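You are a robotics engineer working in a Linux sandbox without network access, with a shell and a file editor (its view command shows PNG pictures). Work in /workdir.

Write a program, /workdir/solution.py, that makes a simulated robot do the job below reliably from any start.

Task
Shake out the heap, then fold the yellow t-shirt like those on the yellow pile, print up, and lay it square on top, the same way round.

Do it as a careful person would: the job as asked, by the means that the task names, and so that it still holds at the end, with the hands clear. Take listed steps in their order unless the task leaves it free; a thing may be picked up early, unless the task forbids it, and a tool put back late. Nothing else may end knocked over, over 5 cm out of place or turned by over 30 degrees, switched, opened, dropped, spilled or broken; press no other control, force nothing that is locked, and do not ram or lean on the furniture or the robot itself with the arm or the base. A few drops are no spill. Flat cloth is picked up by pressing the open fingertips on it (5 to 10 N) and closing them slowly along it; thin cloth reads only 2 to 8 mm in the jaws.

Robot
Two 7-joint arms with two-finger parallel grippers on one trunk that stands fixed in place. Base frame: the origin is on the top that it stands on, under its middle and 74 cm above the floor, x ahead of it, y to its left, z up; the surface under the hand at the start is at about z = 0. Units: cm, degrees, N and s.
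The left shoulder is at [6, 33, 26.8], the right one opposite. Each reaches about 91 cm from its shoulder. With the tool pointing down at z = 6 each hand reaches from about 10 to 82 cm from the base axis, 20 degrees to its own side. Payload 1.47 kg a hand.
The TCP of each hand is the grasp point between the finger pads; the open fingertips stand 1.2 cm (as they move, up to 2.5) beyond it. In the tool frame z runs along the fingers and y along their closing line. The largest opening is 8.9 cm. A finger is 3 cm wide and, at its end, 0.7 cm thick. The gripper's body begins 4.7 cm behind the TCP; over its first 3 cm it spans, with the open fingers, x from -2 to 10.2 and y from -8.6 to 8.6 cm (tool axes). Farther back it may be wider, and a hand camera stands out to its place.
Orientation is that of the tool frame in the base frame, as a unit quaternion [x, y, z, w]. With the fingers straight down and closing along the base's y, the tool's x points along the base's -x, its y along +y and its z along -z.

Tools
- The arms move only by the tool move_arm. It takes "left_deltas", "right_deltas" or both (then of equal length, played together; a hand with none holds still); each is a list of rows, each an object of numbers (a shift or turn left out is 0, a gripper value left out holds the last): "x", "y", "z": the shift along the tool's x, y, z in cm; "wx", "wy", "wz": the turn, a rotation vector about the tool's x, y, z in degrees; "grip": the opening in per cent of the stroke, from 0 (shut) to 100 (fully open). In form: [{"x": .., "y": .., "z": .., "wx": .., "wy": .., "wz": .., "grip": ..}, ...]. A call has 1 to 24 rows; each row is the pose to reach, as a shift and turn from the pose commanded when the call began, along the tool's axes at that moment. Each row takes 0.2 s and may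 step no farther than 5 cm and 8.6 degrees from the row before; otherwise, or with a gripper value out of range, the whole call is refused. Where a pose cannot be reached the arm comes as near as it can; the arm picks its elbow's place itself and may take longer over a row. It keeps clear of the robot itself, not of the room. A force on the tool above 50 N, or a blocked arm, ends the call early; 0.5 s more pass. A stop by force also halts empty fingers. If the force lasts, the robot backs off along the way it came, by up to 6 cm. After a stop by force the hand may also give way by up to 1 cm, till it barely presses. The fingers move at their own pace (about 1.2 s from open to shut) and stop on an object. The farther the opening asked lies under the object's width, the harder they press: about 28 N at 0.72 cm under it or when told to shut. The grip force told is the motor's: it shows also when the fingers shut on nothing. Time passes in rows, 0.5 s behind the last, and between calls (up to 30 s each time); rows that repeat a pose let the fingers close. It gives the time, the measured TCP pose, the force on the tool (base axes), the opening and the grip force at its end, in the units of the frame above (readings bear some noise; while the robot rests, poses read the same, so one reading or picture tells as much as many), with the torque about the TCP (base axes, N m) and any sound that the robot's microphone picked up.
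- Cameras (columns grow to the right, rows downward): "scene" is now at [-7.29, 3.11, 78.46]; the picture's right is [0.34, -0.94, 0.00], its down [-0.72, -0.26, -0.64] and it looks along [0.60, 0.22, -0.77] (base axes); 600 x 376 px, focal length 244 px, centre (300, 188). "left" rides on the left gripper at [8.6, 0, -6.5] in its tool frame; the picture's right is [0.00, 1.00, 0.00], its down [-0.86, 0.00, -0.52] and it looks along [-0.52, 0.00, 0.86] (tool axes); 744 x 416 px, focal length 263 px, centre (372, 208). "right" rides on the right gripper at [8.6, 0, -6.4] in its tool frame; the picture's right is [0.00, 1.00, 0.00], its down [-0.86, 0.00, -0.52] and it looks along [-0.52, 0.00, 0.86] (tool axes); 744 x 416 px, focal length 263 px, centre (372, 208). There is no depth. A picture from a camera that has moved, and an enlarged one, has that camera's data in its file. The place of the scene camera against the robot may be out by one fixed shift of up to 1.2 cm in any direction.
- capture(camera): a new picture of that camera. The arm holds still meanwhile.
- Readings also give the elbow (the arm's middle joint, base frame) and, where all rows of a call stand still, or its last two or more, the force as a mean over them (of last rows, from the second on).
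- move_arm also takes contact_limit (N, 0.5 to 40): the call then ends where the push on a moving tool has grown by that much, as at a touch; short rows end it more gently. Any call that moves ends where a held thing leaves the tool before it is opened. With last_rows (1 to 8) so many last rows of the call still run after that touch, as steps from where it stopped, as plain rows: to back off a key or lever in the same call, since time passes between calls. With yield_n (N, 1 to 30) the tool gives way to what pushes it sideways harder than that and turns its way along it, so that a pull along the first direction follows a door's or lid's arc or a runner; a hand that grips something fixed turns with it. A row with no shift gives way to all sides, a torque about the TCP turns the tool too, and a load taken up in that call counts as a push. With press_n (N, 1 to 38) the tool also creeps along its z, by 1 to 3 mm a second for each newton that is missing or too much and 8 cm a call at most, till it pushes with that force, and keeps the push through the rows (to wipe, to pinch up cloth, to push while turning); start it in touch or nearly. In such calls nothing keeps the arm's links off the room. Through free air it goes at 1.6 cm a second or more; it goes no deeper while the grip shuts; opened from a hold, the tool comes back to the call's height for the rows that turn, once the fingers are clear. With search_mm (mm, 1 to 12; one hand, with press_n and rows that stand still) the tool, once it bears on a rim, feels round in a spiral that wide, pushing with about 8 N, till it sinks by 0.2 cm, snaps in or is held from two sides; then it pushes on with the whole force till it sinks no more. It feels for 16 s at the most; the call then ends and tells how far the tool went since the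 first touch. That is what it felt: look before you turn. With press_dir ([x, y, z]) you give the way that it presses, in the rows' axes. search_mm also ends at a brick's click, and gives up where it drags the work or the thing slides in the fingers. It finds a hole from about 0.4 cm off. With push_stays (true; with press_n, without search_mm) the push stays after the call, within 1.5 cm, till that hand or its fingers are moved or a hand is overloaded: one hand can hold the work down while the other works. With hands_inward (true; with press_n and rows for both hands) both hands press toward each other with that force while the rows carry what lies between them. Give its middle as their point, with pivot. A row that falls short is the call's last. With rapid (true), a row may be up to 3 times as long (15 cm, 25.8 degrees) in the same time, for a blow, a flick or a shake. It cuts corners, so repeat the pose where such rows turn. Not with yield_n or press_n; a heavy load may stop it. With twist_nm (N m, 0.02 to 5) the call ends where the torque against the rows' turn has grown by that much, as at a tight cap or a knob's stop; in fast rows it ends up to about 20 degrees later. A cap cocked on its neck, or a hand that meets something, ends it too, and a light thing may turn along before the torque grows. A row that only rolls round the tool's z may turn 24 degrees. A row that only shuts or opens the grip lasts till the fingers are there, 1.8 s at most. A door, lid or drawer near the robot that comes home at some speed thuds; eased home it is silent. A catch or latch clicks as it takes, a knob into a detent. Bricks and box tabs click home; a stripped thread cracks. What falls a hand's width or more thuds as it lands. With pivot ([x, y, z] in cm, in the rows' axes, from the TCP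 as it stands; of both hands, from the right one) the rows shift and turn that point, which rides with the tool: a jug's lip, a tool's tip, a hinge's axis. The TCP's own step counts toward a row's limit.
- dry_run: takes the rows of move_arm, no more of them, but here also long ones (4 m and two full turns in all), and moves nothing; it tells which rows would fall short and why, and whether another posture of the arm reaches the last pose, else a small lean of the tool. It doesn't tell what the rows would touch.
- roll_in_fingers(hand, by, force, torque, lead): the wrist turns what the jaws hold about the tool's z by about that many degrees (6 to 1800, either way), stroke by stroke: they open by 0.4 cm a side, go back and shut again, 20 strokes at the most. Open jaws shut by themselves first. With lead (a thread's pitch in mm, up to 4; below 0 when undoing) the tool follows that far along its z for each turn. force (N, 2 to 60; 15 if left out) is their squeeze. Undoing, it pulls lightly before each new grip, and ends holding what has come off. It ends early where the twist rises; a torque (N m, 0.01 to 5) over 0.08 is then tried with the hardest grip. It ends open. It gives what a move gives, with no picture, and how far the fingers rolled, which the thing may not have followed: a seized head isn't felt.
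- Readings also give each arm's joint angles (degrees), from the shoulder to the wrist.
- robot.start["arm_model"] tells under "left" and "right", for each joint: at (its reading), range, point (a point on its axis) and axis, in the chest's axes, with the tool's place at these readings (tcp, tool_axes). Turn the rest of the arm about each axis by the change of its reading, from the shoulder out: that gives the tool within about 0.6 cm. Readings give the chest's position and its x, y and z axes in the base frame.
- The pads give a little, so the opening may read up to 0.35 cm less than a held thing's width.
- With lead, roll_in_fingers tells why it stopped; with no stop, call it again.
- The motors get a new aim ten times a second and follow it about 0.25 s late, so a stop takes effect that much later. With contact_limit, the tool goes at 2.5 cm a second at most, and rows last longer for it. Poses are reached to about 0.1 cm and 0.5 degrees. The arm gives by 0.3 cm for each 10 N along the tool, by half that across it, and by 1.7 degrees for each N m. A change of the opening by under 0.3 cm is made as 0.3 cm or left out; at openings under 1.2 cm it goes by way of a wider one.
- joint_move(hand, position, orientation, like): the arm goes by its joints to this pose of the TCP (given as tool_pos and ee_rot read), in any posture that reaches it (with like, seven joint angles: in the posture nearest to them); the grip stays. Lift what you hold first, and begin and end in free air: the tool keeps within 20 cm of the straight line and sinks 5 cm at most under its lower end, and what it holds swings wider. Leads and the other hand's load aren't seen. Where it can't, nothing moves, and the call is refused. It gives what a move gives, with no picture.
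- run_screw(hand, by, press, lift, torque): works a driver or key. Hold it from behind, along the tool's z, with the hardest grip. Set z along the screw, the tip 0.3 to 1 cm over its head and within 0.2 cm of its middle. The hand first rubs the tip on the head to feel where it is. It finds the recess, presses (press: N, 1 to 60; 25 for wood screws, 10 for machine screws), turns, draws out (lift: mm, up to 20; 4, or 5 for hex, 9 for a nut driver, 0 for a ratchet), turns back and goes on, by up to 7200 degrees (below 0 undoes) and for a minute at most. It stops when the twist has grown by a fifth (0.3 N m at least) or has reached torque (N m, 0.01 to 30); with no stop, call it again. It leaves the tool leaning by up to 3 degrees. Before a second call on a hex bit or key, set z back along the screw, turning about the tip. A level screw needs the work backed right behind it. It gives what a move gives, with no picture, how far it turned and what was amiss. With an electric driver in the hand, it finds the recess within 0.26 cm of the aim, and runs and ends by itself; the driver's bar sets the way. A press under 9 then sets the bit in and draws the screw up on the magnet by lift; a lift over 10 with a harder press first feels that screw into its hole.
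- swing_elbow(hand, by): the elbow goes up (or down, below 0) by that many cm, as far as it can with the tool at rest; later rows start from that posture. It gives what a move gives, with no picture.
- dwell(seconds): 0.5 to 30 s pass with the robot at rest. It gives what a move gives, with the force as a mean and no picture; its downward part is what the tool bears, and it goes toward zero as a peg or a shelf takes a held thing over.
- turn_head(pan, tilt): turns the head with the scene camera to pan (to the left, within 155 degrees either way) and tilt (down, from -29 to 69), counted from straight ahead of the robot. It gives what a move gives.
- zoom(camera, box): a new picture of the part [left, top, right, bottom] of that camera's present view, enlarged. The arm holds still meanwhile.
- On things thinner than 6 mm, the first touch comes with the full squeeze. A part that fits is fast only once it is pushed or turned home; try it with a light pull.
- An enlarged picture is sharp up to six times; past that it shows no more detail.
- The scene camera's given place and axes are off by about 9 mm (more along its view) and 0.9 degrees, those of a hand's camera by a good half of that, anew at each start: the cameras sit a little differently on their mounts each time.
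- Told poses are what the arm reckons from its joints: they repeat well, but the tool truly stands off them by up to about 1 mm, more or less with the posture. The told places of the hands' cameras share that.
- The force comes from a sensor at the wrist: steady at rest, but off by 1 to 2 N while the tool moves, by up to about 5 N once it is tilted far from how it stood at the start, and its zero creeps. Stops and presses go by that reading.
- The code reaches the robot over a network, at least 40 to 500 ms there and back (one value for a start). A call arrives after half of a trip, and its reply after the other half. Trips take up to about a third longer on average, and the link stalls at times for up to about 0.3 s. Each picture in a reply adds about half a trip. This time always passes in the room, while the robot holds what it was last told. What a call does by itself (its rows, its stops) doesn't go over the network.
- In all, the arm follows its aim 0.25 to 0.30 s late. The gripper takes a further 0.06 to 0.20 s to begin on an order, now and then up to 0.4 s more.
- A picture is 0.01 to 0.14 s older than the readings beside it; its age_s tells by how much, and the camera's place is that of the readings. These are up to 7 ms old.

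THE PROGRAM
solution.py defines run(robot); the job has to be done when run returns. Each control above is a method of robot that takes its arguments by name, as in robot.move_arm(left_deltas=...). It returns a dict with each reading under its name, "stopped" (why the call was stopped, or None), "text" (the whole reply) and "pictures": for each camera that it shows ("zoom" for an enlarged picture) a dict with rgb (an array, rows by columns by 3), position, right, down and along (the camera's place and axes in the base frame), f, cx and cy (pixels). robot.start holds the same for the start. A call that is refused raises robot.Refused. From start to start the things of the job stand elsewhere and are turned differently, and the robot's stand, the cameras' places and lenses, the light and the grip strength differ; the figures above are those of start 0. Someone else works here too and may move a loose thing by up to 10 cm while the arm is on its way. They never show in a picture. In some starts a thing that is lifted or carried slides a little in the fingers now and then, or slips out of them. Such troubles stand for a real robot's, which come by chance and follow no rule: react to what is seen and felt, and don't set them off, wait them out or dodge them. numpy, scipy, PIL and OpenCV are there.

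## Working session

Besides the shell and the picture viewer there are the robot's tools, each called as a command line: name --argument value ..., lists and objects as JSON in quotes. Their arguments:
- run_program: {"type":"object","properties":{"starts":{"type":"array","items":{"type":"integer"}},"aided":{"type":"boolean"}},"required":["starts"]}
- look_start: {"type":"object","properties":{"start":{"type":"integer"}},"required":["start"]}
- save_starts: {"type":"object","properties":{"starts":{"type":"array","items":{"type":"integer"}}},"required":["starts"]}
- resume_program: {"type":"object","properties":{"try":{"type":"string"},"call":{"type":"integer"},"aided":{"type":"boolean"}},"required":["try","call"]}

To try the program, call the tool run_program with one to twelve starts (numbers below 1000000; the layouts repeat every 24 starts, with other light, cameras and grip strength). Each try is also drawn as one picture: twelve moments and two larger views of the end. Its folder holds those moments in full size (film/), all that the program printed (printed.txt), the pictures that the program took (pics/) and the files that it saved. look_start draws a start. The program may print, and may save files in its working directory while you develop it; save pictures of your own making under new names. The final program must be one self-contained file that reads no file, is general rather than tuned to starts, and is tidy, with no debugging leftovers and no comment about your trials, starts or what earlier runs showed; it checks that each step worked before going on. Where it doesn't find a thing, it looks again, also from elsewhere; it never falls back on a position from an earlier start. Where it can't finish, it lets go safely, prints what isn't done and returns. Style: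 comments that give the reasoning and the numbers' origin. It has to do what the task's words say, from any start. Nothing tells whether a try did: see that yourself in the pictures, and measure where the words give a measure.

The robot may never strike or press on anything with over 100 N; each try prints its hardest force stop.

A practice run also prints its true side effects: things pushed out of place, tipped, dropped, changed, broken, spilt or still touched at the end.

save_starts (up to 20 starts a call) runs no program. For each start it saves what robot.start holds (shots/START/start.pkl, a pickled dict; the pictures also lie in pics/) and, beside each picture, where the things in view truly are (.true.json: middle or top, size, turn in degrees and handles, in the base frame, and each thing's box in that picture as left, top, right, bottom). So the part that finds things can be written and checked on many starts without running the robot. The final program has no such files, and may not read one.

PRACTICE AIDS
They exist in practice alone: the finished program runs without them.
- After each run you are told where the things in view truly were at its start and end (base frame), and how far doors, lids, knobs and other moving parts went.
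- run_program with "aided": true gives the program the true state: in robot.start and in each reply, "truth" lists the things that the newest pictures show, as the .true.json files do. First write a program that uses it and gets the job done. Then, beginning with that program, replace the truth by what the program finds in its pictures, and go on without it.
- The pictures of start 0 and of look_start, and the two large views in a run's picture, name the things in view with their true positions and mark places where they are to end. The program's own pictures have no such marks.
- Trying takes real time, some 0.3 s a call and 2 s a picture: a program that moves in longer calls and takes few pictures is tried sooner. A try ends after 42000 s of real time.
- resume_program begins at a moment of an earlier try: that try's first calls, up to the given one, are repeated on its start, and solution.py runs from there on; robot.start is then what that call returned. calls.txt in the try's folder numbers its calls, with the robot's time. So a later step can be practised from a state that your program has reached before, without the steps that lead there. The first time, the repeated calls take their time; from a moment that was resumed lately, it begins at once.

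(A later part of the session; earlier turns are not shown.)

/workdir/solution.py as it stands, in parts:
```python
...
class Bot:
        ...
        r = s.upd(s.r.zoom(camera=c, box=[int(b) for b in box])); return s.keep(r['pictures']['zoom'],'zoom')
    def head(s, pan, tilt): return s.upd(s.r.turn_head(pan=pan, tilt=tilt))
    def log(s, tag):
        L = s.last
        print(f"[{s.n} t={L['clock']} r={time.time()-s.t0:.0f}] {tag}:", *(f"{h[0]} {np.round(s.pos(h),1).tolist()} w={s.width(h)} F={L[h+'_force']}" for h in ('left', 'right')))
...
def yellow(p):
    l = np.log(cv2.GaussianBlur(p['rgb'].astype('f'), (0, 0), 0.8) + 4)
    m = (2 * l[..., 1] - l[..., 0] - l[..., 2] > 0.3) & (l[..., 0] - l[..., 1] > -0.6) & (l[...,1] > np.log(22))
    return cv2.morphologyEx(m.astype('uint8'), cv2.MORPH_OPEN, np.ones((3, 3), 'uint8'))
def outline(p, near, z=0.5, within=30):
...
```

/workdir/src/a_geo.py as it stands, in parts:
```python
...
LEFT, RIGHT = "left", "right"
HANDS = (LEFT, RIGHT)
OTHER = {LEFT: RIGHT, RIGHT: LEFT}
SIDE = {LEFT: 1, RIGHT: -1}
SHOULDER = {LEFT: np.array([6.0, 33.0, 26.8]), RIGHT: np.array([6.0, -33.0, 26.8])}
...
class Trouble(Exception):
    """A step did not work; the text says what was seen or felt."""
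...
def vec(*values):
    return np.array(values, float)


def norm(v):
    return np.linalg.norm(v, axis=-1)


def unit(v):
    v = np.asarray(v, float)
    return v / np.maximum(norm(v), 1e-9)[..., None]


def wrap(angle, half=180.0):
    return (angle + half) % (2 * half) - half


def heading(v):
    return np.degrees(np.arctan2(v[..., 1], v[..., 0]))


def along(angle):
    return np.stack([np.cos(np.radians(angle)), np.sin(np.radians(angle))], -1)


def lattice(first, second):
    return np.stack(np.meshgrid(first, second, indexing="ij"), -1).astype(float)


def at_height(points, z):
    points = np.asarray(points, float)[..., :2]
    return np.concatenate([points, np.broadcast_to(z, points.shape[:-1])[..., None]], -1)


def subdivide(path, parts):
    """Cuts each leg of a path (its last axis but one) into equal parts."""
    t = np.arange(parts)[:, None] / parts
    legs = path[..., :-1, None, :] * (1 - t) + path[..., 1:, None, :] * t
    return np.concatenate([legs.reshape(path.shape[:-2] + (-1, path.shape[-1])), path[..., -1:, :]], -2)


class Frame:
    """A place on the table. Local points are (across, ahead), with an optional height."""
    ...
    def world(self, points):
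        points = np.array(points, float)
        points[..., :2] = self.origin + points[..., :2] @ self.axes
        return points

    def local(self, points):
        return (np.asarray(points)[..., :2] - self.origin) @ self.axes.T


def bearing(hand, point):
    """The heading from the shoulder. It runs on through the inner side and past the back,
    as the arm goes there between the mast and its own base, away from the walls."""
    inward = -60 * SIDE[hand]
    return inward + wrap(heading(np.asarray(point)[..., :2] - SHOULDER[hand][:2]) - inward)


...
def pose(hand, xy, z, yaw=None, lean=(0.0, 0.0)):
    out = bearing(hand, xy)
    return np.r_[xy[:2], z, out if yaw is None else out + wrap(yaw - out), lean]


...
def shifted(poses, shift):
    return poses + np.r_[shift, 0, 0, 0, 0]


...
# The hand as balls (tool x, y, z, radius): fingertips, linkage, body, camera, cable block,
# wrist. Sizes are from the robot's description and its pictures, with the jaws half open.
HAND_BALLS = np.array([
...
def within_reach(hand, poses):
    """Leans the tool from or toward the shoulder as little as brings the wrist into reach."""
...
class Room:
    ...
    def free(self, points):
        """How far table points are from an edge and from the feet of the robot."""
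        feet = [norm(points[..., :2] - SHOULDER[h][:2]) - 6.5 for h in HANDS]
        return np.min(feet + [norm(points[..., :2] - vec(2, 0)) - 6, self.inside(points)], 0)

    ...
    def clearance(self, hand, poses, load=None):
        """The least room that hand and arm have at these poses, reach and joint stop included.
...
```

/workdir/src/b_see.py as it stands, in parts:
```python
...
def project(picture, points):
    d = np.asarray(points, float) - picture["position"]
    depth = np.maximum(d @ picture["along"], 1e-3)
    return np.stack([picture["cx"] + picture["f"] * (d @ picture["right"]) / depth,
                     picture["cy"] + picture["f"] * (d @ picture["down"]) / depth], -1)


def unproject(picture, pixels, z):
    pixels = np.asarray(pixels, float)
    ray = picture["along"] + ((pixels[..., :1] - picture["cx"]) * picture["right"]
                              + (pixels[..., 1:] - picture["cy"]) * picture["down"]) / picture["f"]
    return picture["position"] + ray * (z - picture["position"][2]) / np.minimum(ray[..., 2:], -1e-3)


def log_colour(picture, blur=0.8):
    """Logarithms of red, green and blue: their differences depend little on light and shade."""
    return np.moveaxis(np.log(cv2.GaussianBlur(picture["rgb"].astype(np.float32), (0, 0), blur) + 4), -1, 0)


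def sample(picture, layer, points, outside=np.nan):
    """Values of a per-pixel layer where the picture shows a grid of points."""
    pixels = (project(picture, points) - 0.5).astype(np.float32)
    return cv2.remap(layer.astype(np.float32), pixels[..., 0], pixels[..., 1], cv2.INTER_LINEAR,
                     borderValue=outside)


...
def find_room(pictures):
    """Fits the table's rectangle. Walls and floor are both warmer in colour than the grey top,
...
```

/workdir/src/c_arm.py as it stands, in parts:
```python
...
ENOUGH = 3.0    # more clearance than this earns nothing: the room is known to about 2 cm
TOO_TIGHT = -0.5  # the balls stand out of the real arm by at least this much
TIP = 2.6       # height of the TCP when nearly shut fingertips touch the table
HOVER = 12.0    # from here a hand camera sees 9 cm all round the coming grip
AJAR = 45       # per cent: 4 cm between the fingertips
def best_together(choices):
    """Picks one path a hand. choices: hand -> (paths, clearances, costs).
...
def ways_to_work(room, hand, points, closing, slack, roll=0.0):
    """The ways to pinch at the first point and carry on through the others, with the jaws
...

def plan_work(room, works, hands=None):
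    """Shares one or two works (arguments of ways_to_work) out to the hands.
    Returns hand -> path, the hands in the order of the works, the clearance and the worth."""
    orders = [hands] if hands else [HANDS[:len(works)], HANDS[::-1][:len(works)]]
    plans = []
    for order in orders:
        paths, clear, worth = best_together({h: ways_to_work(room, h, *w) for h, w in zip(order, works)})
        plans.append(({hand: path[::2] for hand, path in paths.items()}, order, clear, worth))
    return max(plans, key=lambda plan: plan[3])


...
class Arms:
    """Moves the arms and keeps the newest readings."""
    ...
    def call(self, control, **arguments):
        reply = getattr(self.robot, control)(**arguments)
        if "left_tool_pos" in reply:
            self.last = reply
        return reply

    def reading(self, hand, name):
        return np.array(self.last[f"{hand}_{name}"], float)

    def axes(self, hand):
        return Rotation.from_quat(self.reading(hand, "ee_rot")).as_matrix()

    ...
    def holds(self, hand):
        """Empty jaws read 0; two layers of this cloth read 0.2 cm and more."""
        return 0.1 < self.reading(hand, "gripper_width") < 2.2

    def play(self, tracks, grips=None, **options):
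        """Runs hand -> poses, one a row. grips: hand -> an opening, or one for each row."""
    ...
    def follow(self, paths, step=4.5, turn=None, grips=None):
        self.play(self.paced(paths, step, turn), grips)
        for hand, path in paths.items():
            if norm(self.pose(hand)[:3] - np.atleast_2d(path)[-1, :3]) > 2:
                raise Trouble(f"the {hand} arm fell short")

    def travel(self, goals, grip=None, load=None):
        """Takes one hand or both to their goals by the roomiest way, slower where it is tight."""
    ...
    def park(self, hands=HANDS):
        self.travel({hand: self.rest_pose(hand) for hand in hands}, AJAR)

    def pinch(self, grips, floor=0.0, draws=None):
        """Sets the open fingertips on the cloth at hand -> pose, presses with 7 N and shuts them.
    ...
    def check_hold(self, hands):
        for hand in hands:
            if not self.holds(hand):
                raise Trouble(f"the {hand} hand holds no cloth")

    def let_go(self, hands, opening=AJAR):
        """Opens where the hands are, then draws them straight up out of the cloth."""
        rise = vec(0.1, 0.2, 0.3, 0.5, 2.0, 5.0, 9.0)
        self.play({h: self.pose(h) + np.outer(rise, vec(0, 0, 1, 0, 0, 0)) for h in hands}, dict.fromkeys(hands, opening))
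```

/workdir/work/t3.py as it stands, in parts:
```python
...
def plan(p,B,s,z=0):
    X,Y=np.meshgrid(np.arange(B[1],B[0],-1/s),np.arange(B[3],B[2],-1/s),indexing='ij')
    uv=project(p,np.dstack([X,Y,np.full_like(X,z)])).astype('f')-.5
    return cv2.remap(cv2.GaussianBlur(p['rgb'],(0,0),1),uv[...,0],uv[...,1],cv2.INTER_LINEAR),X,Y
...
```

```bash
cd /workdir; cat > src/b_see2.py <<'EOF'


def yellow_mask(picture):
    """Green squared over red times blue is e^0.55 on the shirts and about e^0.06 on the table."""
    red, green, blue = log_colour(picture)
    mask = (2 * green - red - blue > 0.3) & (red - green > -0.6) & (green > np.log(22))
    return cv2.morphologyEx(mask.astype(np.uint8), cv2.MORPH_OPEN, np.ones((3, 3), np.uint8))


def other_things(picture, room):
    """Table points covered by something strongly coloured that is not yellow."""
    red, green, blue = log_colour(picture, 1.5)
    grid = at_height(lattice(np.arange(-60, 90, 2), np.arange(-90, 70, 2)), 1.5)
    tint = sample(picture, np.where(green > np.log(18), red + blue - 2 * green, 0), grid, 0)
    return grid[ndimage.binary_opening((tint > 0.3) & (room.inside(grid) > 2), np.ones((2, 2)))][:, :2]


def resample(outline, step):
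    closed = np.r_[outline, outline[:1]]
    run = np.r_[0, np.cumsum(norm(np.diff(closed, axis=0)))]
    return np.stack([np.interp(np.arange(0, run[-1], step), run, c) for c in closed.T], -1)


class Patch:
    """A yellow area of a picture, as a plan view at a given height."""

    CELL, STEP, MARGIN = 0.25, 0.3, 20.0

    def __init__(self, picture, contour, z):
        self.picture, self.z = picture, z
        height, width = picture["rgb"].shape[:2]
        self.cut = bool((contour < 2).any() or (contour > (width - 3, height - 3)).any())
        self.outline = resample(unproject(picture, contour + 0.5, z)[:, :2], self.STEP)
        self.low = self.outline.min(0) - self.MARGIN
        self.mask = np.zeros(((np.ptp(self.outline, axis=0) + 2 * self.MARGIN) / self.CELL).astype(int), np.uint8)
        cv2.fillPoly(self.mask, [np.round((self.outline - self.low)[:, ::-1] / self.CELL * 16).astype(np.int32)], 1, shift=4)
        self.points = self.low + np.argwhere(self.mask) * self.CELL
        self.area, self.centre = len(self.points) * self.CELL ** 2, self.points.mean(0)

    def covers(self, points):
        cells = np.moveaxis((np.asarray(points) - self.low) / self.CELL, -1, 0)
        return ndimage.map_coordinates(self.mask, cells, order=0).astype(float)

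    def inward(self, points, radius=3.0):
        """The way into the cloth from rim points, and the share of a disc round them that is
        cloth: a half on a straight edge, a quarter at a square corner."""
        disc = lattice(*[np.linspace(-radius, radius, 16)] * 2).reshape(-1, 2)
        disc = disc[norm(disc) < radius]
        inside = self.covers(np.asarray(points)[..., None, :] + disc)
        return unit(inside @ disc), inside.mean(-1)

    def tips(self):
        """The rim's outward corners, the sharpest first."""
        share = ndimage.gaussian_filter1d(self.inward(self.outline)[1], 1.0, mode="wrap")
        found = np.flatnonzero((share <= ndimage.minimum_filter1d(share, 21, mode="wrap")) & (share < 0.41))
        return self.outline[found[np.argsort(share[found])]]

    def farthest(self, measure):
        """The rim point with the greatest measure; a corner counts up to 3 cm more than an edge."""
        return self.outline[np.argmax(measure(self.outline) - 12 * self.inward(self.outline)[1])]

    def ends(self):
        first = self.farthest(lambda p: norm(p[:, None] - p[::5]).max(1))
        return first, self.farthest(lambda p: norm(p - first))

    def printed(self):
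        """The points that show the green print: red is below green there, well above on yellow."""
        red, green, _ = log_colour(self.picture)
        points = self.points[ndimage.binary_erosion(self.mask, iterations=4)[self.mask > 0]]
        hue = sample(self.picture, red - green, at_height(points, self.z)[:, None, :][::2], 9)[:, 0]
        return points[::2][hue < np.median(hue) - 0.28]

    def box(self):
        """The tightest rectangle: middle, sides, heading of the first side, share that is cloth."""
        middle, sides, angle = cv2.minAreaRect(self.outline.astype(np.float32))
        return vec(*middle), vec(*sides), angle, self.area / max(np.prod(sides), 1)


def patches(picture, room, z):
    """The yellow areas on the table, the largest first."""
    found = []
    for contour in cv2.findContours(yellow_mask(picture), cv2.RETR_EXTERNAL, cv2.CHAIN_APPROX_NONE)[0]:
        points = unproject(picture, contour[:, 0] + 0.5, z)[:, :2]
        if len(points) > 30 and np.mean(room.inside(points) > -3) > 0.7 and np.ptp(points, axis=0).max() < 120:
            if cv2.contourArea(points.astype(np.float32)) > 25:
                found.append(Patch(picture, contour[:, 0], z))
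    return sorted(found, key=lambda patch: -patch.area)


def realign(patch, picture, point):
    """How far the cloth round a point lies from where the patch has it, as a hand camera sees
    it from near, and the share of that view which then agrees."""
    near, slack, cell = 9.0, 4.5, Patch.CELL
    ticks = np.arange(-near, near + 0.01, cell)
    layer = 2.0 * yellow_mask(picture) - 1
    layer[int(picture["cy"] + 0.15 * picture["f"]):] = 0  # the fingers stand below this row
    seen = sample(picture, layer, at_height(point + lattice(ticks, ticks), patch.z), 0)
    ticks = np.arange(-near - slack, near + slack + 0.01, cell)
    expected = (2 * patch.covers(point + lattice(ticks, ticks)) - 1).astype(np.float32)
    match = cv2.matchTemplate(expected, seen, cv2.TM_CCORR) / max(abs(seen).sum(), 1)
    shifts = lattice(*[np.linspace(slack, -slack, len(match))] * 2)
    best = np.unravel_index(np.argmax(match - 0.002 * norm(shifts) ** 2), match.shape)
    return shifts[best], (1 + match[best]) / 2


class Packet(Frame):
    """A folded shirt: its middle, its heading toward the collar, its width and length."""

    def __init__(self, patch):
        middle, sides, angle, self.fill = patch.box()
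        green = patch.printed()
        if patch.cut or len(green) < 60:
            raise Trouble("no whole folded shirt with a print is in view")
        # The print lies nearer to the fold than to the collar.
        quarter = int(np.round((heading(middle - green.mean(0)) - angle) / 90))
        super().__init__(middle, wrap(angle + 90 * quarter))
        self.length, self.width = sides[quarter % 2], sides[1 - quarter % 2]
        self.patch = patch


def find_hem(patch):
    """Two square corners a hem's width apart, with a straight rim between and the body behind.
    Returns the frame on the hem, looking toward the neck, and the width; or None."""
    found = []
    for a, b in product(patch.tips(), repeat=2):
        width = norm(a - b)
        if not 0.78 * HEM < width < 1.12 * HEM:
            continue
        frame = Frame((a + b) / 2, heading(a - b) + 90)
        across = np.linspace(-width / 2 + 2, width / 2 - 2, 14)
        body = patch.covers(frame.world(lattice(across, np.arange(2.0, 16)))).mean()
        beyond = patch.covers(frame.world(lattice(across, (-2.5, -4)))).mean()
        beside = patch.covers(frame.world(lattice(vec(-1, 1) * (width / 2 + 2.5), np.arange(0.0, 8)))).mean()
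        found.append((1 - body + beyond + beside + 0.3 * abs(width / HEM - 1), frame, width))
    best = min(found, key=lambda f: f[0], default=(1,))
    return best[1:] if best[0] < 0.2 else None
EOF
cat > src/d_job.py <<'EOF'


# ---------------------------------------------------------------------- the job

# The shirt lying flat, in cm from the middle of its hem.
HEM, LENGTH, SLEEVE_TIP = 30.0, 42.0, vec(22.0, 31.0)
PILE_TOP = 4.1


class Flat(Frame):
    """The shirt lying open: a frame on its hem, with its corners in that frame."""

    def __init__(self, origin, angle, hems=None, sleeves=None, length=LENGTH, patch=None):
        super().__init__(origin, angle)
        self.hems = hems or {k: vec(k * HEM / 2, 0) for k in (1, -1)}
        self.sleeves = sleeves or {k: SLEEVE_TIP * (k, 1) for k in (1, -1)}
        self.length, self.patch = length, patch


class Style:
    opening, bite, anchored, roll, width, arch, spare = 45, 3.5, True, 0.0, 18.5, 0.7, 0.8
    sleeve_back = 0.0
    half_from_neck, half_opening = True, 45
    carry_opening, overhang, carry_anchored = 65, 1.5, False
    keep_sharp = True


def arc(frame, start, end, rise):
    """From the pinch over to the other side of a crease. It stays inside the half circle,
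    so the cloth is never taut and what lies on the table is not dragged."""
    t = np.radians([0, 35, 70, 110, 145, 180])[:, None]
    points = start + (end - start) * (1 - np.cos(t)) / 2
    return frame.world(np.c_[points, TIP + rise * np.sin(t) + 1.0 * t / np.pi])


def fold_work(frame, edge, inward, crease, opening, bite, roll, slack):
    """Folds the rim point `edge` over a crease that lies `crease` cm from it along `inward`."""
    half_jaw = opening * 0.089 / 2
    reach = max(crease - bite, 1.0)
    start = edge + inward * (bite if Style.anchored else bite - half_jaw)
    end = edge + inward * (crease + reach - Style.spare)
    points = arc(frame, start, end, max(Style.arch * reach, 2.5))
    way = inward @ frame.axes
    lean = -way * roll * vec(0, 0.1, 0.4, 0.7, 1, 1)[:, None]
    return points, heading(way), slack, lean


def side_fold(shirt, k):
    inward = vec(-k, 0)
    hem = shirt.hems[k] + (0, 1.6)
    sleeve = shirt.sleeves[k] + vec(-k * 0.78, 0.63) * Style.sleeve_back
    return [fold_work(shirt, p, inward, abs(p[0]) - Style.width / 2, Style.opening, Style.bite, Style.roll, 15)
            for p in (hem, sleeve)]


def half_fold(shirt):
    x = Style.width / 2 - 2.0
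    bite = Style.half_opening * 0.089 - 0.5
    if Style.half_from_neck:
        y, inward, crease = shirt.length - 1.0, vec(0, -1), shirt.length / 2 - 0.5
    else:
        y, inward, crease = 0.0, vec(0, 1), shirt.length / 2 - 0.5
    return [fold_work(shirt, vec(k * x, y), inward, crease, Style.half_opening, bite, 0.0, 30) for k in (1, -1)]


def lay_profile(depth):
    """(ahead, z) from shaking to lying, for cloth that hangs `depth` cm from the fingertips.
    It touches down at a shallow slope, so the lowest edge trails instead of tucking under,
    and is drawn a little at the end to pull it smooth."""
    top = depth + TIP + 3
    return np.array([[depth / 2, top + 10], [depth + 6, top], [depth - 4, top - 7], [3, TIP + 2.2], [0, TIP + 0.8]])


class Layout:
    """Finds places on the table where the cloth has room and the hands can do their work."""

    def __init__(self, room, things):
        self.room = room
        self.grid = lattice(np.arange(-20, 82, 2), np.arange(-60, 62, 2))
        self.free = np.minimum(room.free(self.grid), norm(self.grid[..., None, :] - things).min(-1) - 3)
        self.reach = {}
        for hand, high in product(HANDS, (False, True)):
            rooms = []
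            for turn in (-100, 0, 100) if high else (-120, -60, 0, 60, 120):
                poses = np.concatenate([at_height(self.grid, 46.0 if high else TIP),
                                        bearing(hand, self.grid)[..., None] + turn, 0 * self.grid], -1)
                rooms.append(room.clearance(hand, within_reach(hand, poses) if high else poses))
            self.reach[hand, high] = np.max(rooms, 0)

    def value(self, layer, points):
        cells = np.moveaxis((points[..., :2] - self.grid[0, 0]) / 2, -1, 0)
        return ndimage.map_coordinates(layer, cells, order=1, cval=-20)

    def places(self, cloth, tasks, angles, hands=None):
        """For each angle the best frame and its room. cloth: local points that must lie on free
        table; tasks: pairs of lists of local points, one list for each hand."""
        origins = lattice(np.arange(4, 70, 1.5), np.arange(-44, 46, 1.5)).reshape(-1, 2)
        found = []
        for angle in angles:
            turned = Frame((0, 0), angle)

            def reached(hand, points):
                return np.min([self.value(self.reach[hand, p[2] > 25], origins + p[:2]) for p in turned.world(points)], 0)

            rooms = [self.value(self.free, origins + p) for p in turned.world(cloth)]
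            for first, second in tasks:
                rooms.append(np.max([np.minimum(reached(h, first), reached(OTHER[h], second)) for h in hands or HANDS], 0))
            # Of places that are all roomy enough, the one with the most room all round is taken.
            rooms = np.array(rooms)
            best = np.argmax(np.minimum(rooms.min(0), ENOUGH + 2) + 0.1 * np.minimum(rooms, 12).mean(0))
            found.append((rooms[:, best].min(), Frame(origins[best], angle)))
        return found

    def flat_places(self):
        """Frames for the open shirt, with what each is worth to the folds that follow."""
        shirt = Flat((0, 0), 90)
        folds = [side_fold(shirt, 1), side_fold(shirt, -1), half_fold(shirt)]
        tasks = [[work[0][[0, -1]] for work in fold] for fold in folds]
        tasks.append([np.insert(lay_profile(LENGTH)[[1, -1]], 0, k * (HEM / 2 - 2), 1) for k in (1, -1)])
        cloth = [p * (k, 1) for k in (1, -1) for p in (vec(HEM / 2, 0), vec(HEM / 2, 12), SLEEVE_TIP, vec(12, LENGTH), vec(4, 0),
                                                       vec(4, LENGTH + 2), vec(HEM / 2, 22))]
        found = []
        for clear, frame in self.places(cloth, tasks, np.arange(-180, 180, 15)):
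            if clear > -2:
                shirt = Flat(frame.origin, frame.angle)
                worths = [plan_work(self.room, fold)[3] for fold in (side_fold(shirt, 1), side_fold(shirt, -1), half_fold(shirt))]
                found.append((min(clear, *worths) + 0.3 * np.mean(worths), frame))
        return found


class Job:
    def __init__(self, robot):
        self.room = find_room(list(robot.start["pictures"].values()))
        self.arms = Arms(robot, self.room)
        self.head = None
        self.pile = self.layout = self.flat_places = None

    # ---- looking

    def picture(self, camera):
        return self.arms.call("capture", camera=camera)["pictures"][camera]

    def scene(self, pan, tilt):
        if self.head != (pan, tilt):
            self.arms.call("turn_head", pan=pan, tilt=tilt)
            self.head = pan, tilt
        return self.picture("scene")

    def look_down(self, hand, centre, z, size):
        """The patch at a place, seen by a hand's camera from just high enough to show all of it:
        clear of the fingers the camera sees from 7 degrees one side of straight down to 42 the other."""
        height = z + size / 1.02
        views = np.array([pose(hand, centre + (0.39 * (height - z) - 8.6) * along(yaw), height - 6.5, yaw)
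                          for yaw in np.arange(0, 360, 20)])
        views = np.r_[views, within_reach(hand, views)]
        worth = np.minimum(self.room.clearance(hand, views), ENOUGH) - abs(views[:, 3] - bearing(hand, views)) / 200
        self.arms.travel({hand: views[np.argmax(worth)]}, AJAR)
        seen = patches(self.picture(hand), self.room, z)
        return min(seen, key=lambda patch: norm(patch.centre - centre) - patch.area / 30, default=None)

    def nearer_hand(self, point):
        return min(HANDS, key=lambda hand: norm(point - SHOULDER[hand][:2]))

    def measure_packet(self, centre, z, hand=None):
        """Looks at a folded shirt from above, again if it is not in the middle of the view."""
        for _ in range(3):
            patch = self.look_down(hand or self.nearer_hand(centre), centre, z, 38)
            if patch is None:
                break
            if not patch.cut and norm(patch.centre - centre) < 4:
                return Packet(patch)
            centre = patch.centre
        raise Trouble("no folded shirt is seen there")

    def survey(self):
        """Finds the pile and what else lies on the table."""
        pictures = [self.picture(hand) for hand in HANDS] + [self.scene(pan, 58) for pan in (-115, -55, 0)]
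        things = [other_things(picture, self.room) for picture in pictures]
        seen = [patch for picture in pictures for patch in patches(picture, self.room, PILE_TOP)]
        for patch in sorted(seen, key=lambda p: -p.box()[3] - min(len(p.printed()), 200) / 1000):
            try:
                pile = self.measure_packet(patch.centre, PILE_TOP)
            except Trouble:
                continue
            if pile.fill > 0.9:
                things += [pile.patch.outline[::6], other_things(pile.patch.picture, self.room)]
                self.pile, self.layout = pile, Layout(self.room, np.concatenate(things))
                self.flat_places = self.layout.flat_places()
                return
        raise Trouble("the yellow pile was not found")

    def look(self):
        """The loose shirt as the head sees it, enlarged."""
        for pan, tilt in ((0, 58), (40, 58), (-40, 58), (0, 40)):
            picture = self.scene(pan, tilt)
            loose = [p for p in patches(picture, self.room, 0.5) if norm(p.centre - self.pile.origin) > 16]
            if loose and not loose[0].cut:
                pixels = project(picture, at_height(loose[0].outline, 0.5))
                box = np.r_[np.maximum(pixels.min(0) - 12, 0), np.minimum(pixels.max(0) + 12, picture["rgb"].shape[1::-1])]
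                enlarged = self.arms.call("zoom", camera="scene", box=box.astype(int).tolist())["pictures"]["zoom"]
                return min(patches(enlarged, self.room, 0.5) + loose[:1],
                           key=lambda p: norm(p.centre - loose[0].centre) + 3 * (p is loose[0]))
        raise Trouble("the shirt is not in view")

    # ---- gripping

    def take(self, patch, paths, opening=AJAR, anchored=False, floor=0.0):
        """Pinches at the start of each path. From just above, each hand's camera corrects the
        place; the paths are returned with that correction."""
        starts = {}
        for hand, path in paths.items():
            onward = unit(path[-1, :2] - path[0, :2])
            starts[hand] = shifted(path[0], -onward * opening * 0.089 / 2) if anchored else path[0]
        self.arms.travel({hand: np.r_[p[:2], HOVER, p[3:]] for hand, p in starts.items()}, opening)
        shifts = {hand: self.correction(patch, hand, start[:2]) for hand, start in starts.items()}
        draws = {hand: paths[hand][0, :2] - starts[hand][:2] for hand in paths} if anchored else None
        self.arms.pinch({hand: shifted(starts[hand], shifts[hand]) for hand in paths}, floor, draws)
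        return shifts

    def correction(self, patch, hand, point):
        shift, agreement = realign(patch, self.picture(hand), point)
        if agreement < 0.85 or abs(shift).max() > 4.2:
            raise Trouble("the cloth is not where it was seen")
        return shift

    @staticmethod
    def tip_grip(patch, tip):
        """Just inside a tip, closing toward it: that takes the tip and nothing under or over it."""
        inward = patch.inward(tip, 3.5)[0]
        return tip + 1.6 * inward, heading(inward)

    def shake(self, tops, times):
        beat = vec(-11, -11, 0, 0)
        self.arms.play({h: top + np.outer(np.tile(beat, times), vec(0, 0, 1, 0, 0, 0)) for h, top in tops.items()})

    # ---- opening the heap

    def trail_plan(self, patch, tip, hands):
        """A way to lift the shirt by one tip and draw it out toward that hand's own side."""
        point, closing = self.tip_grip(patch, tip)
        plans = []
        for hand in hands:
            task = [(0, 0, 12), (0, 50, 58)], [(0, 30, TIP), (0, 46, TIP)]
            cloth = list(product((-9, 9), (10, 25, 40, 52)))
            for clear, frame in self.layout.places(cloth, [task], -90 * SIDE[hand] + vec(-15, 0, 15), [hand]):
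                points = np.r_[at_height([point, point], vec(TIP, 16)), frame.world([(0, 36, 66), (0, 54, 57), (0, 0, 12)])]
                # The tool turns with the arm, as a twist does no harm to cloth hanging from one tip.
                turn = bearing(hand, points) - bearing(hand, point)
                paths, _, tight, worth = plan_work(self.room, [(points, closing + turn, 45)], [hand])
                plans.append((worth + min(clear, ENOUGH), tight, paths))
        return max(plans, key=lambda plan: plan[0])

    def trail(self, paths):
        (hand, path), = paths.items()
        self.arms.follow({hand: path[1:3]}, 11)
        self.shake({hand: path[2]}, 2)
        self.arms.follow({hand: path[3]}, 7)
        self.arms.follow({hand: path[4]})
        self.arms.check_hold([hand])

    def far_tip(self, hand):
        """What hung lowest from this hand now lies farthest from it."""
        patch = self.look()
        return patch, patch.farthest(lambda p: norm(p - self.arms.pose(hand)[:2]))

    def shake_out(self, heap):
        """Hung from any point, a shirt's lowest point is one of its corners, and hung from that,
        the corner across from it. Ends with the shirt laid down from these two."""
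        hand = self.nearer_hand(heap.centre)
        heap = self.look_down(hand, heap.centre, 1.0, 34) or heap
        tips = heap.tips()[:4]
        plans = [self.trail_plan(heap, tip, [hand]) for tip in tips]
        _, tight, paths = max(plans, key=lambda plan: min(plan[1], 1.5))
        self.need(tight)
        self.take(heap, paths)
        self.trail(paths)

        patch, tip = self.far_tip(hand)
        _, tight, paths = self.trail_plan(patch, tip, [OTHER[hand]])
        self.need(tight)
        self.take(patch, paths)
        self.arms.let_go([hand])
        self.arms.park([hand])
        self.trail(paths)

        patch, tip = self.far_tip(OTHER[hand])
        held = self.arms.pose(OTHER[hand])
        paths = self.spread_plan([self.tip_grip(patch, tip), (held[:2], held[3] - 90)], [hand, OTHER[hand]], held)
        self.take(patch, {hand: paths[hand]})
        self.spread(paths)

    @staticmethod
    def need(clearance):
        if clearance < TOO_TIGHT:
            raise Trouble("there is no room for the hands there")

    def carry_works(self, grips, frame, sign, span, depth, slack):
        """Both hands' ways from their grips up to the shaking and down into a frame;
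        sign tells on which side of the frame the first grip ends."""
        (a, _), (b, _) = grips
        turn = wrap(heading(sign * frame.axes[0]) - heading(a - b))
        profile = lay_profile(depth)
        middle = ((a + b) / 2 + frame.world((0, profile[0, 0]))) / 2
        works = []
        for k, (point, closing) in zip((1, -1), grips):
            halfway = middle + k * along(heading(a - b) + turn / 2) * norm(a - b) / 2
            points = np.r_[at_height([point, point, halfway], vec(TIP, 14, 0.7 * profile[0, 1])),
                           frame.world(np.insert(profile, 0, k * sign * span / 2, 1))]
            works.append((points, closing + turn * np.r_[0, 0, 0.5, np.ones(len(profile))], slack))
        return works, turn

    def best_carry(self, candidates, hands=None, held=None):
        """candidates: (worth of the place, works, turn). Plans the likeliest few in full."""
        plans = []
        for place, works, turn in sorted(candidates, key=lambda c: abs(c[2]) / 60 - c[0])[:5]:
            try:
                paths, _, tight, worth = plan_work(self.room, works, hands, held)
            except Trouble:
                continue
            plans.append((place + worth - abs(turn) / 90, tight, paths))
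        _, tight, paths = max(plans, key=lambda plan: plan[0], default=(0, -9, None))
        self.need(tight)
        return paths

    def spread_plan(self, grips, hands=None, held=None):
        span, depth = float(np.clip(norm(grips[0][0] - grips[1][0]) + 3, 30, 50)), 35.0
        lay = [np.insert(lay_profile(depth)[[1, -1]], 0, k * span / 2, 1) for k in (1, -1)]
        regrip = [[(k * 14, depth - 5, TIP), (k * span / 2, 0, TIP)] for k in (1, -1)]
        cloth = [(k * x, y) for k in (1, -1) for x, y in ((span / 2 + 2, 0), (span / 2, 16), (16, depth), (4, depth + 3), (4, 0))]
        candidates = []
        for clear, frame in self.layout.places(cloth, [lay, regrip], (-45, -30, -15, 0, 15, 30, 45, 150, 180, 210)):
            for sign in (1, -1):
                works, turn = self.carry_works(grips, frame, sign, span, depth, 60)
                if abs(turn) < 150:
                    # Drawn toward the robot, the far end lies where it is best seen and reached.
                    candidates.append((min(clear, ENOUGH) - abs(wrap(frame.angle)) / 120, works, turn))
        return self.best_carry(candidates, hands, held)

    def flat_plan(self, hem, width, turn_over):
        grips = [(hem.world((k * (width / 2 - 2.0), 1.6)), hem.angle) for k in (1, -1)]
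        candidates = []
        for worth, frame in self.flat_places:
            works, turn = self.carry_works(grips, Frame(frame.world((0, 2.5)), frame.angle), -1 if turn_over else 1,
                                           HEM - 4, LENGTH - 3, 15)
            if abs(turn) < 150:
                candidates.append((worth, works, turn))
        return self.best_carry(candidates)

    def spread(self, paths):
        """Lifts the shirt by both grips, draws it taut, shakes it and lays it down."""
        arms = self.arms
        outward = {hand: unit(paths[hand][3, :2] - paths[OTHER[hand]][3, :2]) for hand in HANDS}
        planned = norm(paths[LEFT][3, :2] - paths[RIGHT][3, :2])
        span = min(norm(arms.pose(LEFT)[:2] - arms.pose(RIGHT)[:2]), planned)

        def at_span(index):
            return {hand: shifted(paths[hand][index], outward[hand] * (span - planned) / 2) for hand in HANDS}

        arms.follow({hand: np.r_[paths[hand][1:3], [top]] for hand, top in at_span(3).items()}, 9)
        # The cloth gives about 1 cm a newton, and a pinch holds at least 5 N.
        while True:
            arms.check_hold(HANDS)
            pull = -np.mean([arms.reading(hand, "force")[:2] @ outward[hand] for hand in HANDS])
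            if pull > 1.2 or span > planned + 6:
                break
            span += 2.5
            arms.follow(at_span(3))
        span -= np.clip(pull - 0.8, 0, 2.5)
        self.shake(at_span(3), 2)
        arms.follow(at_span(4), 7)
        arms.follow(at_span(slice(5, None)))
        arms.check_hold(HANDS)
        arms.let_go(HANDS)
        arms.park()

    def choose_tips(self, patch):
        """The sharper end of the longest line, and the tip that lies farthest off that line."""
        ends = sorted(patch.ends(), key=lambda p: patch.inward(p, 7.0)[1], reverse=not Style.keep_sharp)
        line = Frame(ends[0], heading(ends[1] - ends[0]))
        return ends[0], patch.farthest(lambda p: abs(line.local(p)[:, 0]))

    def find_hem(self, patch):
        return find_hem(patch)

    def find_flat(self, patch):
        raise NotImplementedError

    def lay_flat(self):
        """Looks and regrips until the shirt lies open, print down, where it can be folded."""
        shaken = False
        for _ in range(12):
            try:
                patch = self.look()
                hem, flat = self.find_hem(patch), self.find_flat(patch)
                print_up = len(patch.printed()) > 60
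                if flat and not print_up and shaken and self.foldable(flat):
                    return flat
                if hem and shaken:
                    paths = self.flat_plan(*hem, print_up)
                elif shaken and norm(np.subtract(*patch.ends())) > 38:
                    paths = self.spread_plan([self.tip_grip(patch, tip) for tip in self.choose_tips(patch)])
                else:
                    self.shake_out(patch)
                    shaken = True
                    continue
                self.take(patch, paths)
                self.spread(paths)
            except Trouble as trouble:
                self.recover(trouble)
        raise Trouble("the shirt would not lie flat")

    def foldable(self, shirt):
        return all(plan_work(self.room, fold)[2] > TOO_TIGHT for fold in (side_fold(shirt, 1), side_fold(shirt, -1), half_fold(shirt)))

    def recover(self, trouble):
        """Sets down whatever is held in the table's middle, and clears the view."""
        print("trying again:", trouble)
        arms = self.arms
        high = [hand for hand in HANDS if arms.holds(hand) and arms.pose(hand)[2] > 16]
        if high:
            arms.travel({hand: pose(hand, vec(30, 14 * SIDE[hand]), 10) for hand in high})
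        arms.let_go([hand for hand in HANDS if arms.pose(hand)[2] < 16] or [LEFT])
        arms.park()

    # ---- folding

    def fold_over(self, patch, works, opening):
        paths, _, tight, _ = plan_work(self.room, works)
        self.need(tight)
        shifts = self.take(patch, paths, opening, Style.anchored)
        self.arms.follow({hand: shifted(path[1:], shifts[hand]) for hand, path in paths.items()}, 3.0)
        self.arms.check_hold(HANDS)
        self.arms.let_go(HANDS, opening)
        self.arms.park()

    def fold(self, shirt):
        patch = shirt.patch
        for k in (1, -1):
            self.fold_over(patch, side_fold(shirt, k), Style.opening)
            patch = self.look()
        self.fold_over(patch, half_fold(shirt), Style.half_opening)
        return self.look()

    # ---- stacking

    def stack(self, packet, turn_over=False):
        arms, pile = self.arms, self.pile
        hand = self.nearer_hand(pile.origin)
        half_jaw = Style.carry_opening * 0.089 / 2
        bite = 2 * half_jaw - 0.6
        depth = packet.length - bite
        carry = PILE_TOP + TIP + depth + 4
        grip = packet.length / 2 - (bite if Style.carry_anchored else bite - half_jaw)
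        lift = packet.world([(0, grip, TIP), (0, grip - 0.2 * depth, TIP + 0.5 * depth),
                             (0, grip - 0.6 * depth, TIP + 0.95 * depth), (0, grip - 0.8 * depth, carry)])
        end = packet.length / 2 - bite + 0.5
        back, top = end - depth - Style.overhang, PILE_TOP + TIP
        lay = pile.world([(0, back - 2, carry), (0, back, top + depth), (0, back + 0.5 * depth, top + 0.7 * depth),
                          (0, end - 2.5, top + 3), (0, end, top + 0.5)])
        load = [(k * 5, d, 4.5) for k in (1, -1) for d in (8, 16)]
        plans = []
        for flip, lean in product((90, -90), (0, 10, -10, 20, -20)):
            up = np.array([pose(hand, p, p[2], packet.angle + flip) for p in lift])
            down = np.array([pose(hand, p, p[2], pile.angle + flip + 180 * turn_over, lean * along(bearing(hand, p))) for p in lay])
            up[:, 3], down[:, 3] = up[0, 3], down[-1, 3]
            up[1:], down = within_reach(hand, up[1:]), within_reach(hand, down)
            tight = min(self.room.clearance(hand, subdivide(path, 2)).min() for path in (up, down))
            plans.append((min(tight, ENOUGH) - abs(lean) / 15, tight, up, down))
        _, tight, up, down = max(plans, key=lambda plan: plan[0])
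        self.need(tight)
        shift = self.take(packet.patch, {hand: up}, Style.carry_opening, Style.carry_anchored, 0.8)[hand]
        arms.follow({hand: shifted(up[1:], shift)}, 3.5)
        arms.check_hold([hand])
        self.peek("lifted")
        arms.travel({hand: down[0]}, load=load)
        arms.check_hold([hand])
        self.peek("over")
        arms.follow({hand: down[1:]}, 2.5)
        self.peek("laid")
        arms.let_go([hand], Style.carry_opening)

    def peek(self, tag):
        pass
EOF
python3 - <<'EOF'
import re
p='/workdir/src/c_arm.py'; s=open(p).read()
s=s.replace('''def plan_work(room, works, hands=None):
    """Shares one or two works (arguments of ways_to_work) out to the hands.
    Returns hand -> path, the hands in the order of the works, the clearance and the worth."""
    orders = [hands] if hands else [HANDS[:len(works)], HANDS[::-1][:len(works)]]
    plans = []
    for order in orders:
        paths, clear, worth = best_together({h: ways_to_work(room, h, *w) for h, w in zip(order, works)})
''','''def plan_work(room, works, hands=None, held=None):
    """Shares one or two works (arguments of ways_to_work) out to the hands; held is the pose
    of the last hand if it has its grip already.
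    Returns hand -> path, the hands in the order of the works, the clearance and the worth."""
    orders = [hands] if hands else [HANDS[:len(works)], HANDS[::-1][:len(works)]]
    plans = []
    for order in orders:
        choices = {h: ways_to_work(room, h, *w) for h, w in zip(order, works)}
        if held is not None:
            paths, rooms, costs = choices[order[-1]]
            paths[:, 0], paths[:, 1] = held, (held + paths[:, 2]) / 2
            choices[order[-1]] = paths, room.clearance(order[-1], paths).min(-1), costs + abs(paths[:, 2, 3] - held[3]) / 60
        paths, clear, worth = best_together(choices)
''')
open(p,'w').write(s)
EOF
cat > work/build.sh <<'EOF'
#!/bin/bash
# usage: build.sh [extra files...]
cd /workdir; cat src/a_geo.py src/b_see.py src/b_see2.py src/c_arm.py src/d_job.py "$@" > solution.py; python3 -m py_compile solution.py
EOF
chmod +x work/build.sh; work/build.sh
```

```text
(no output)
```

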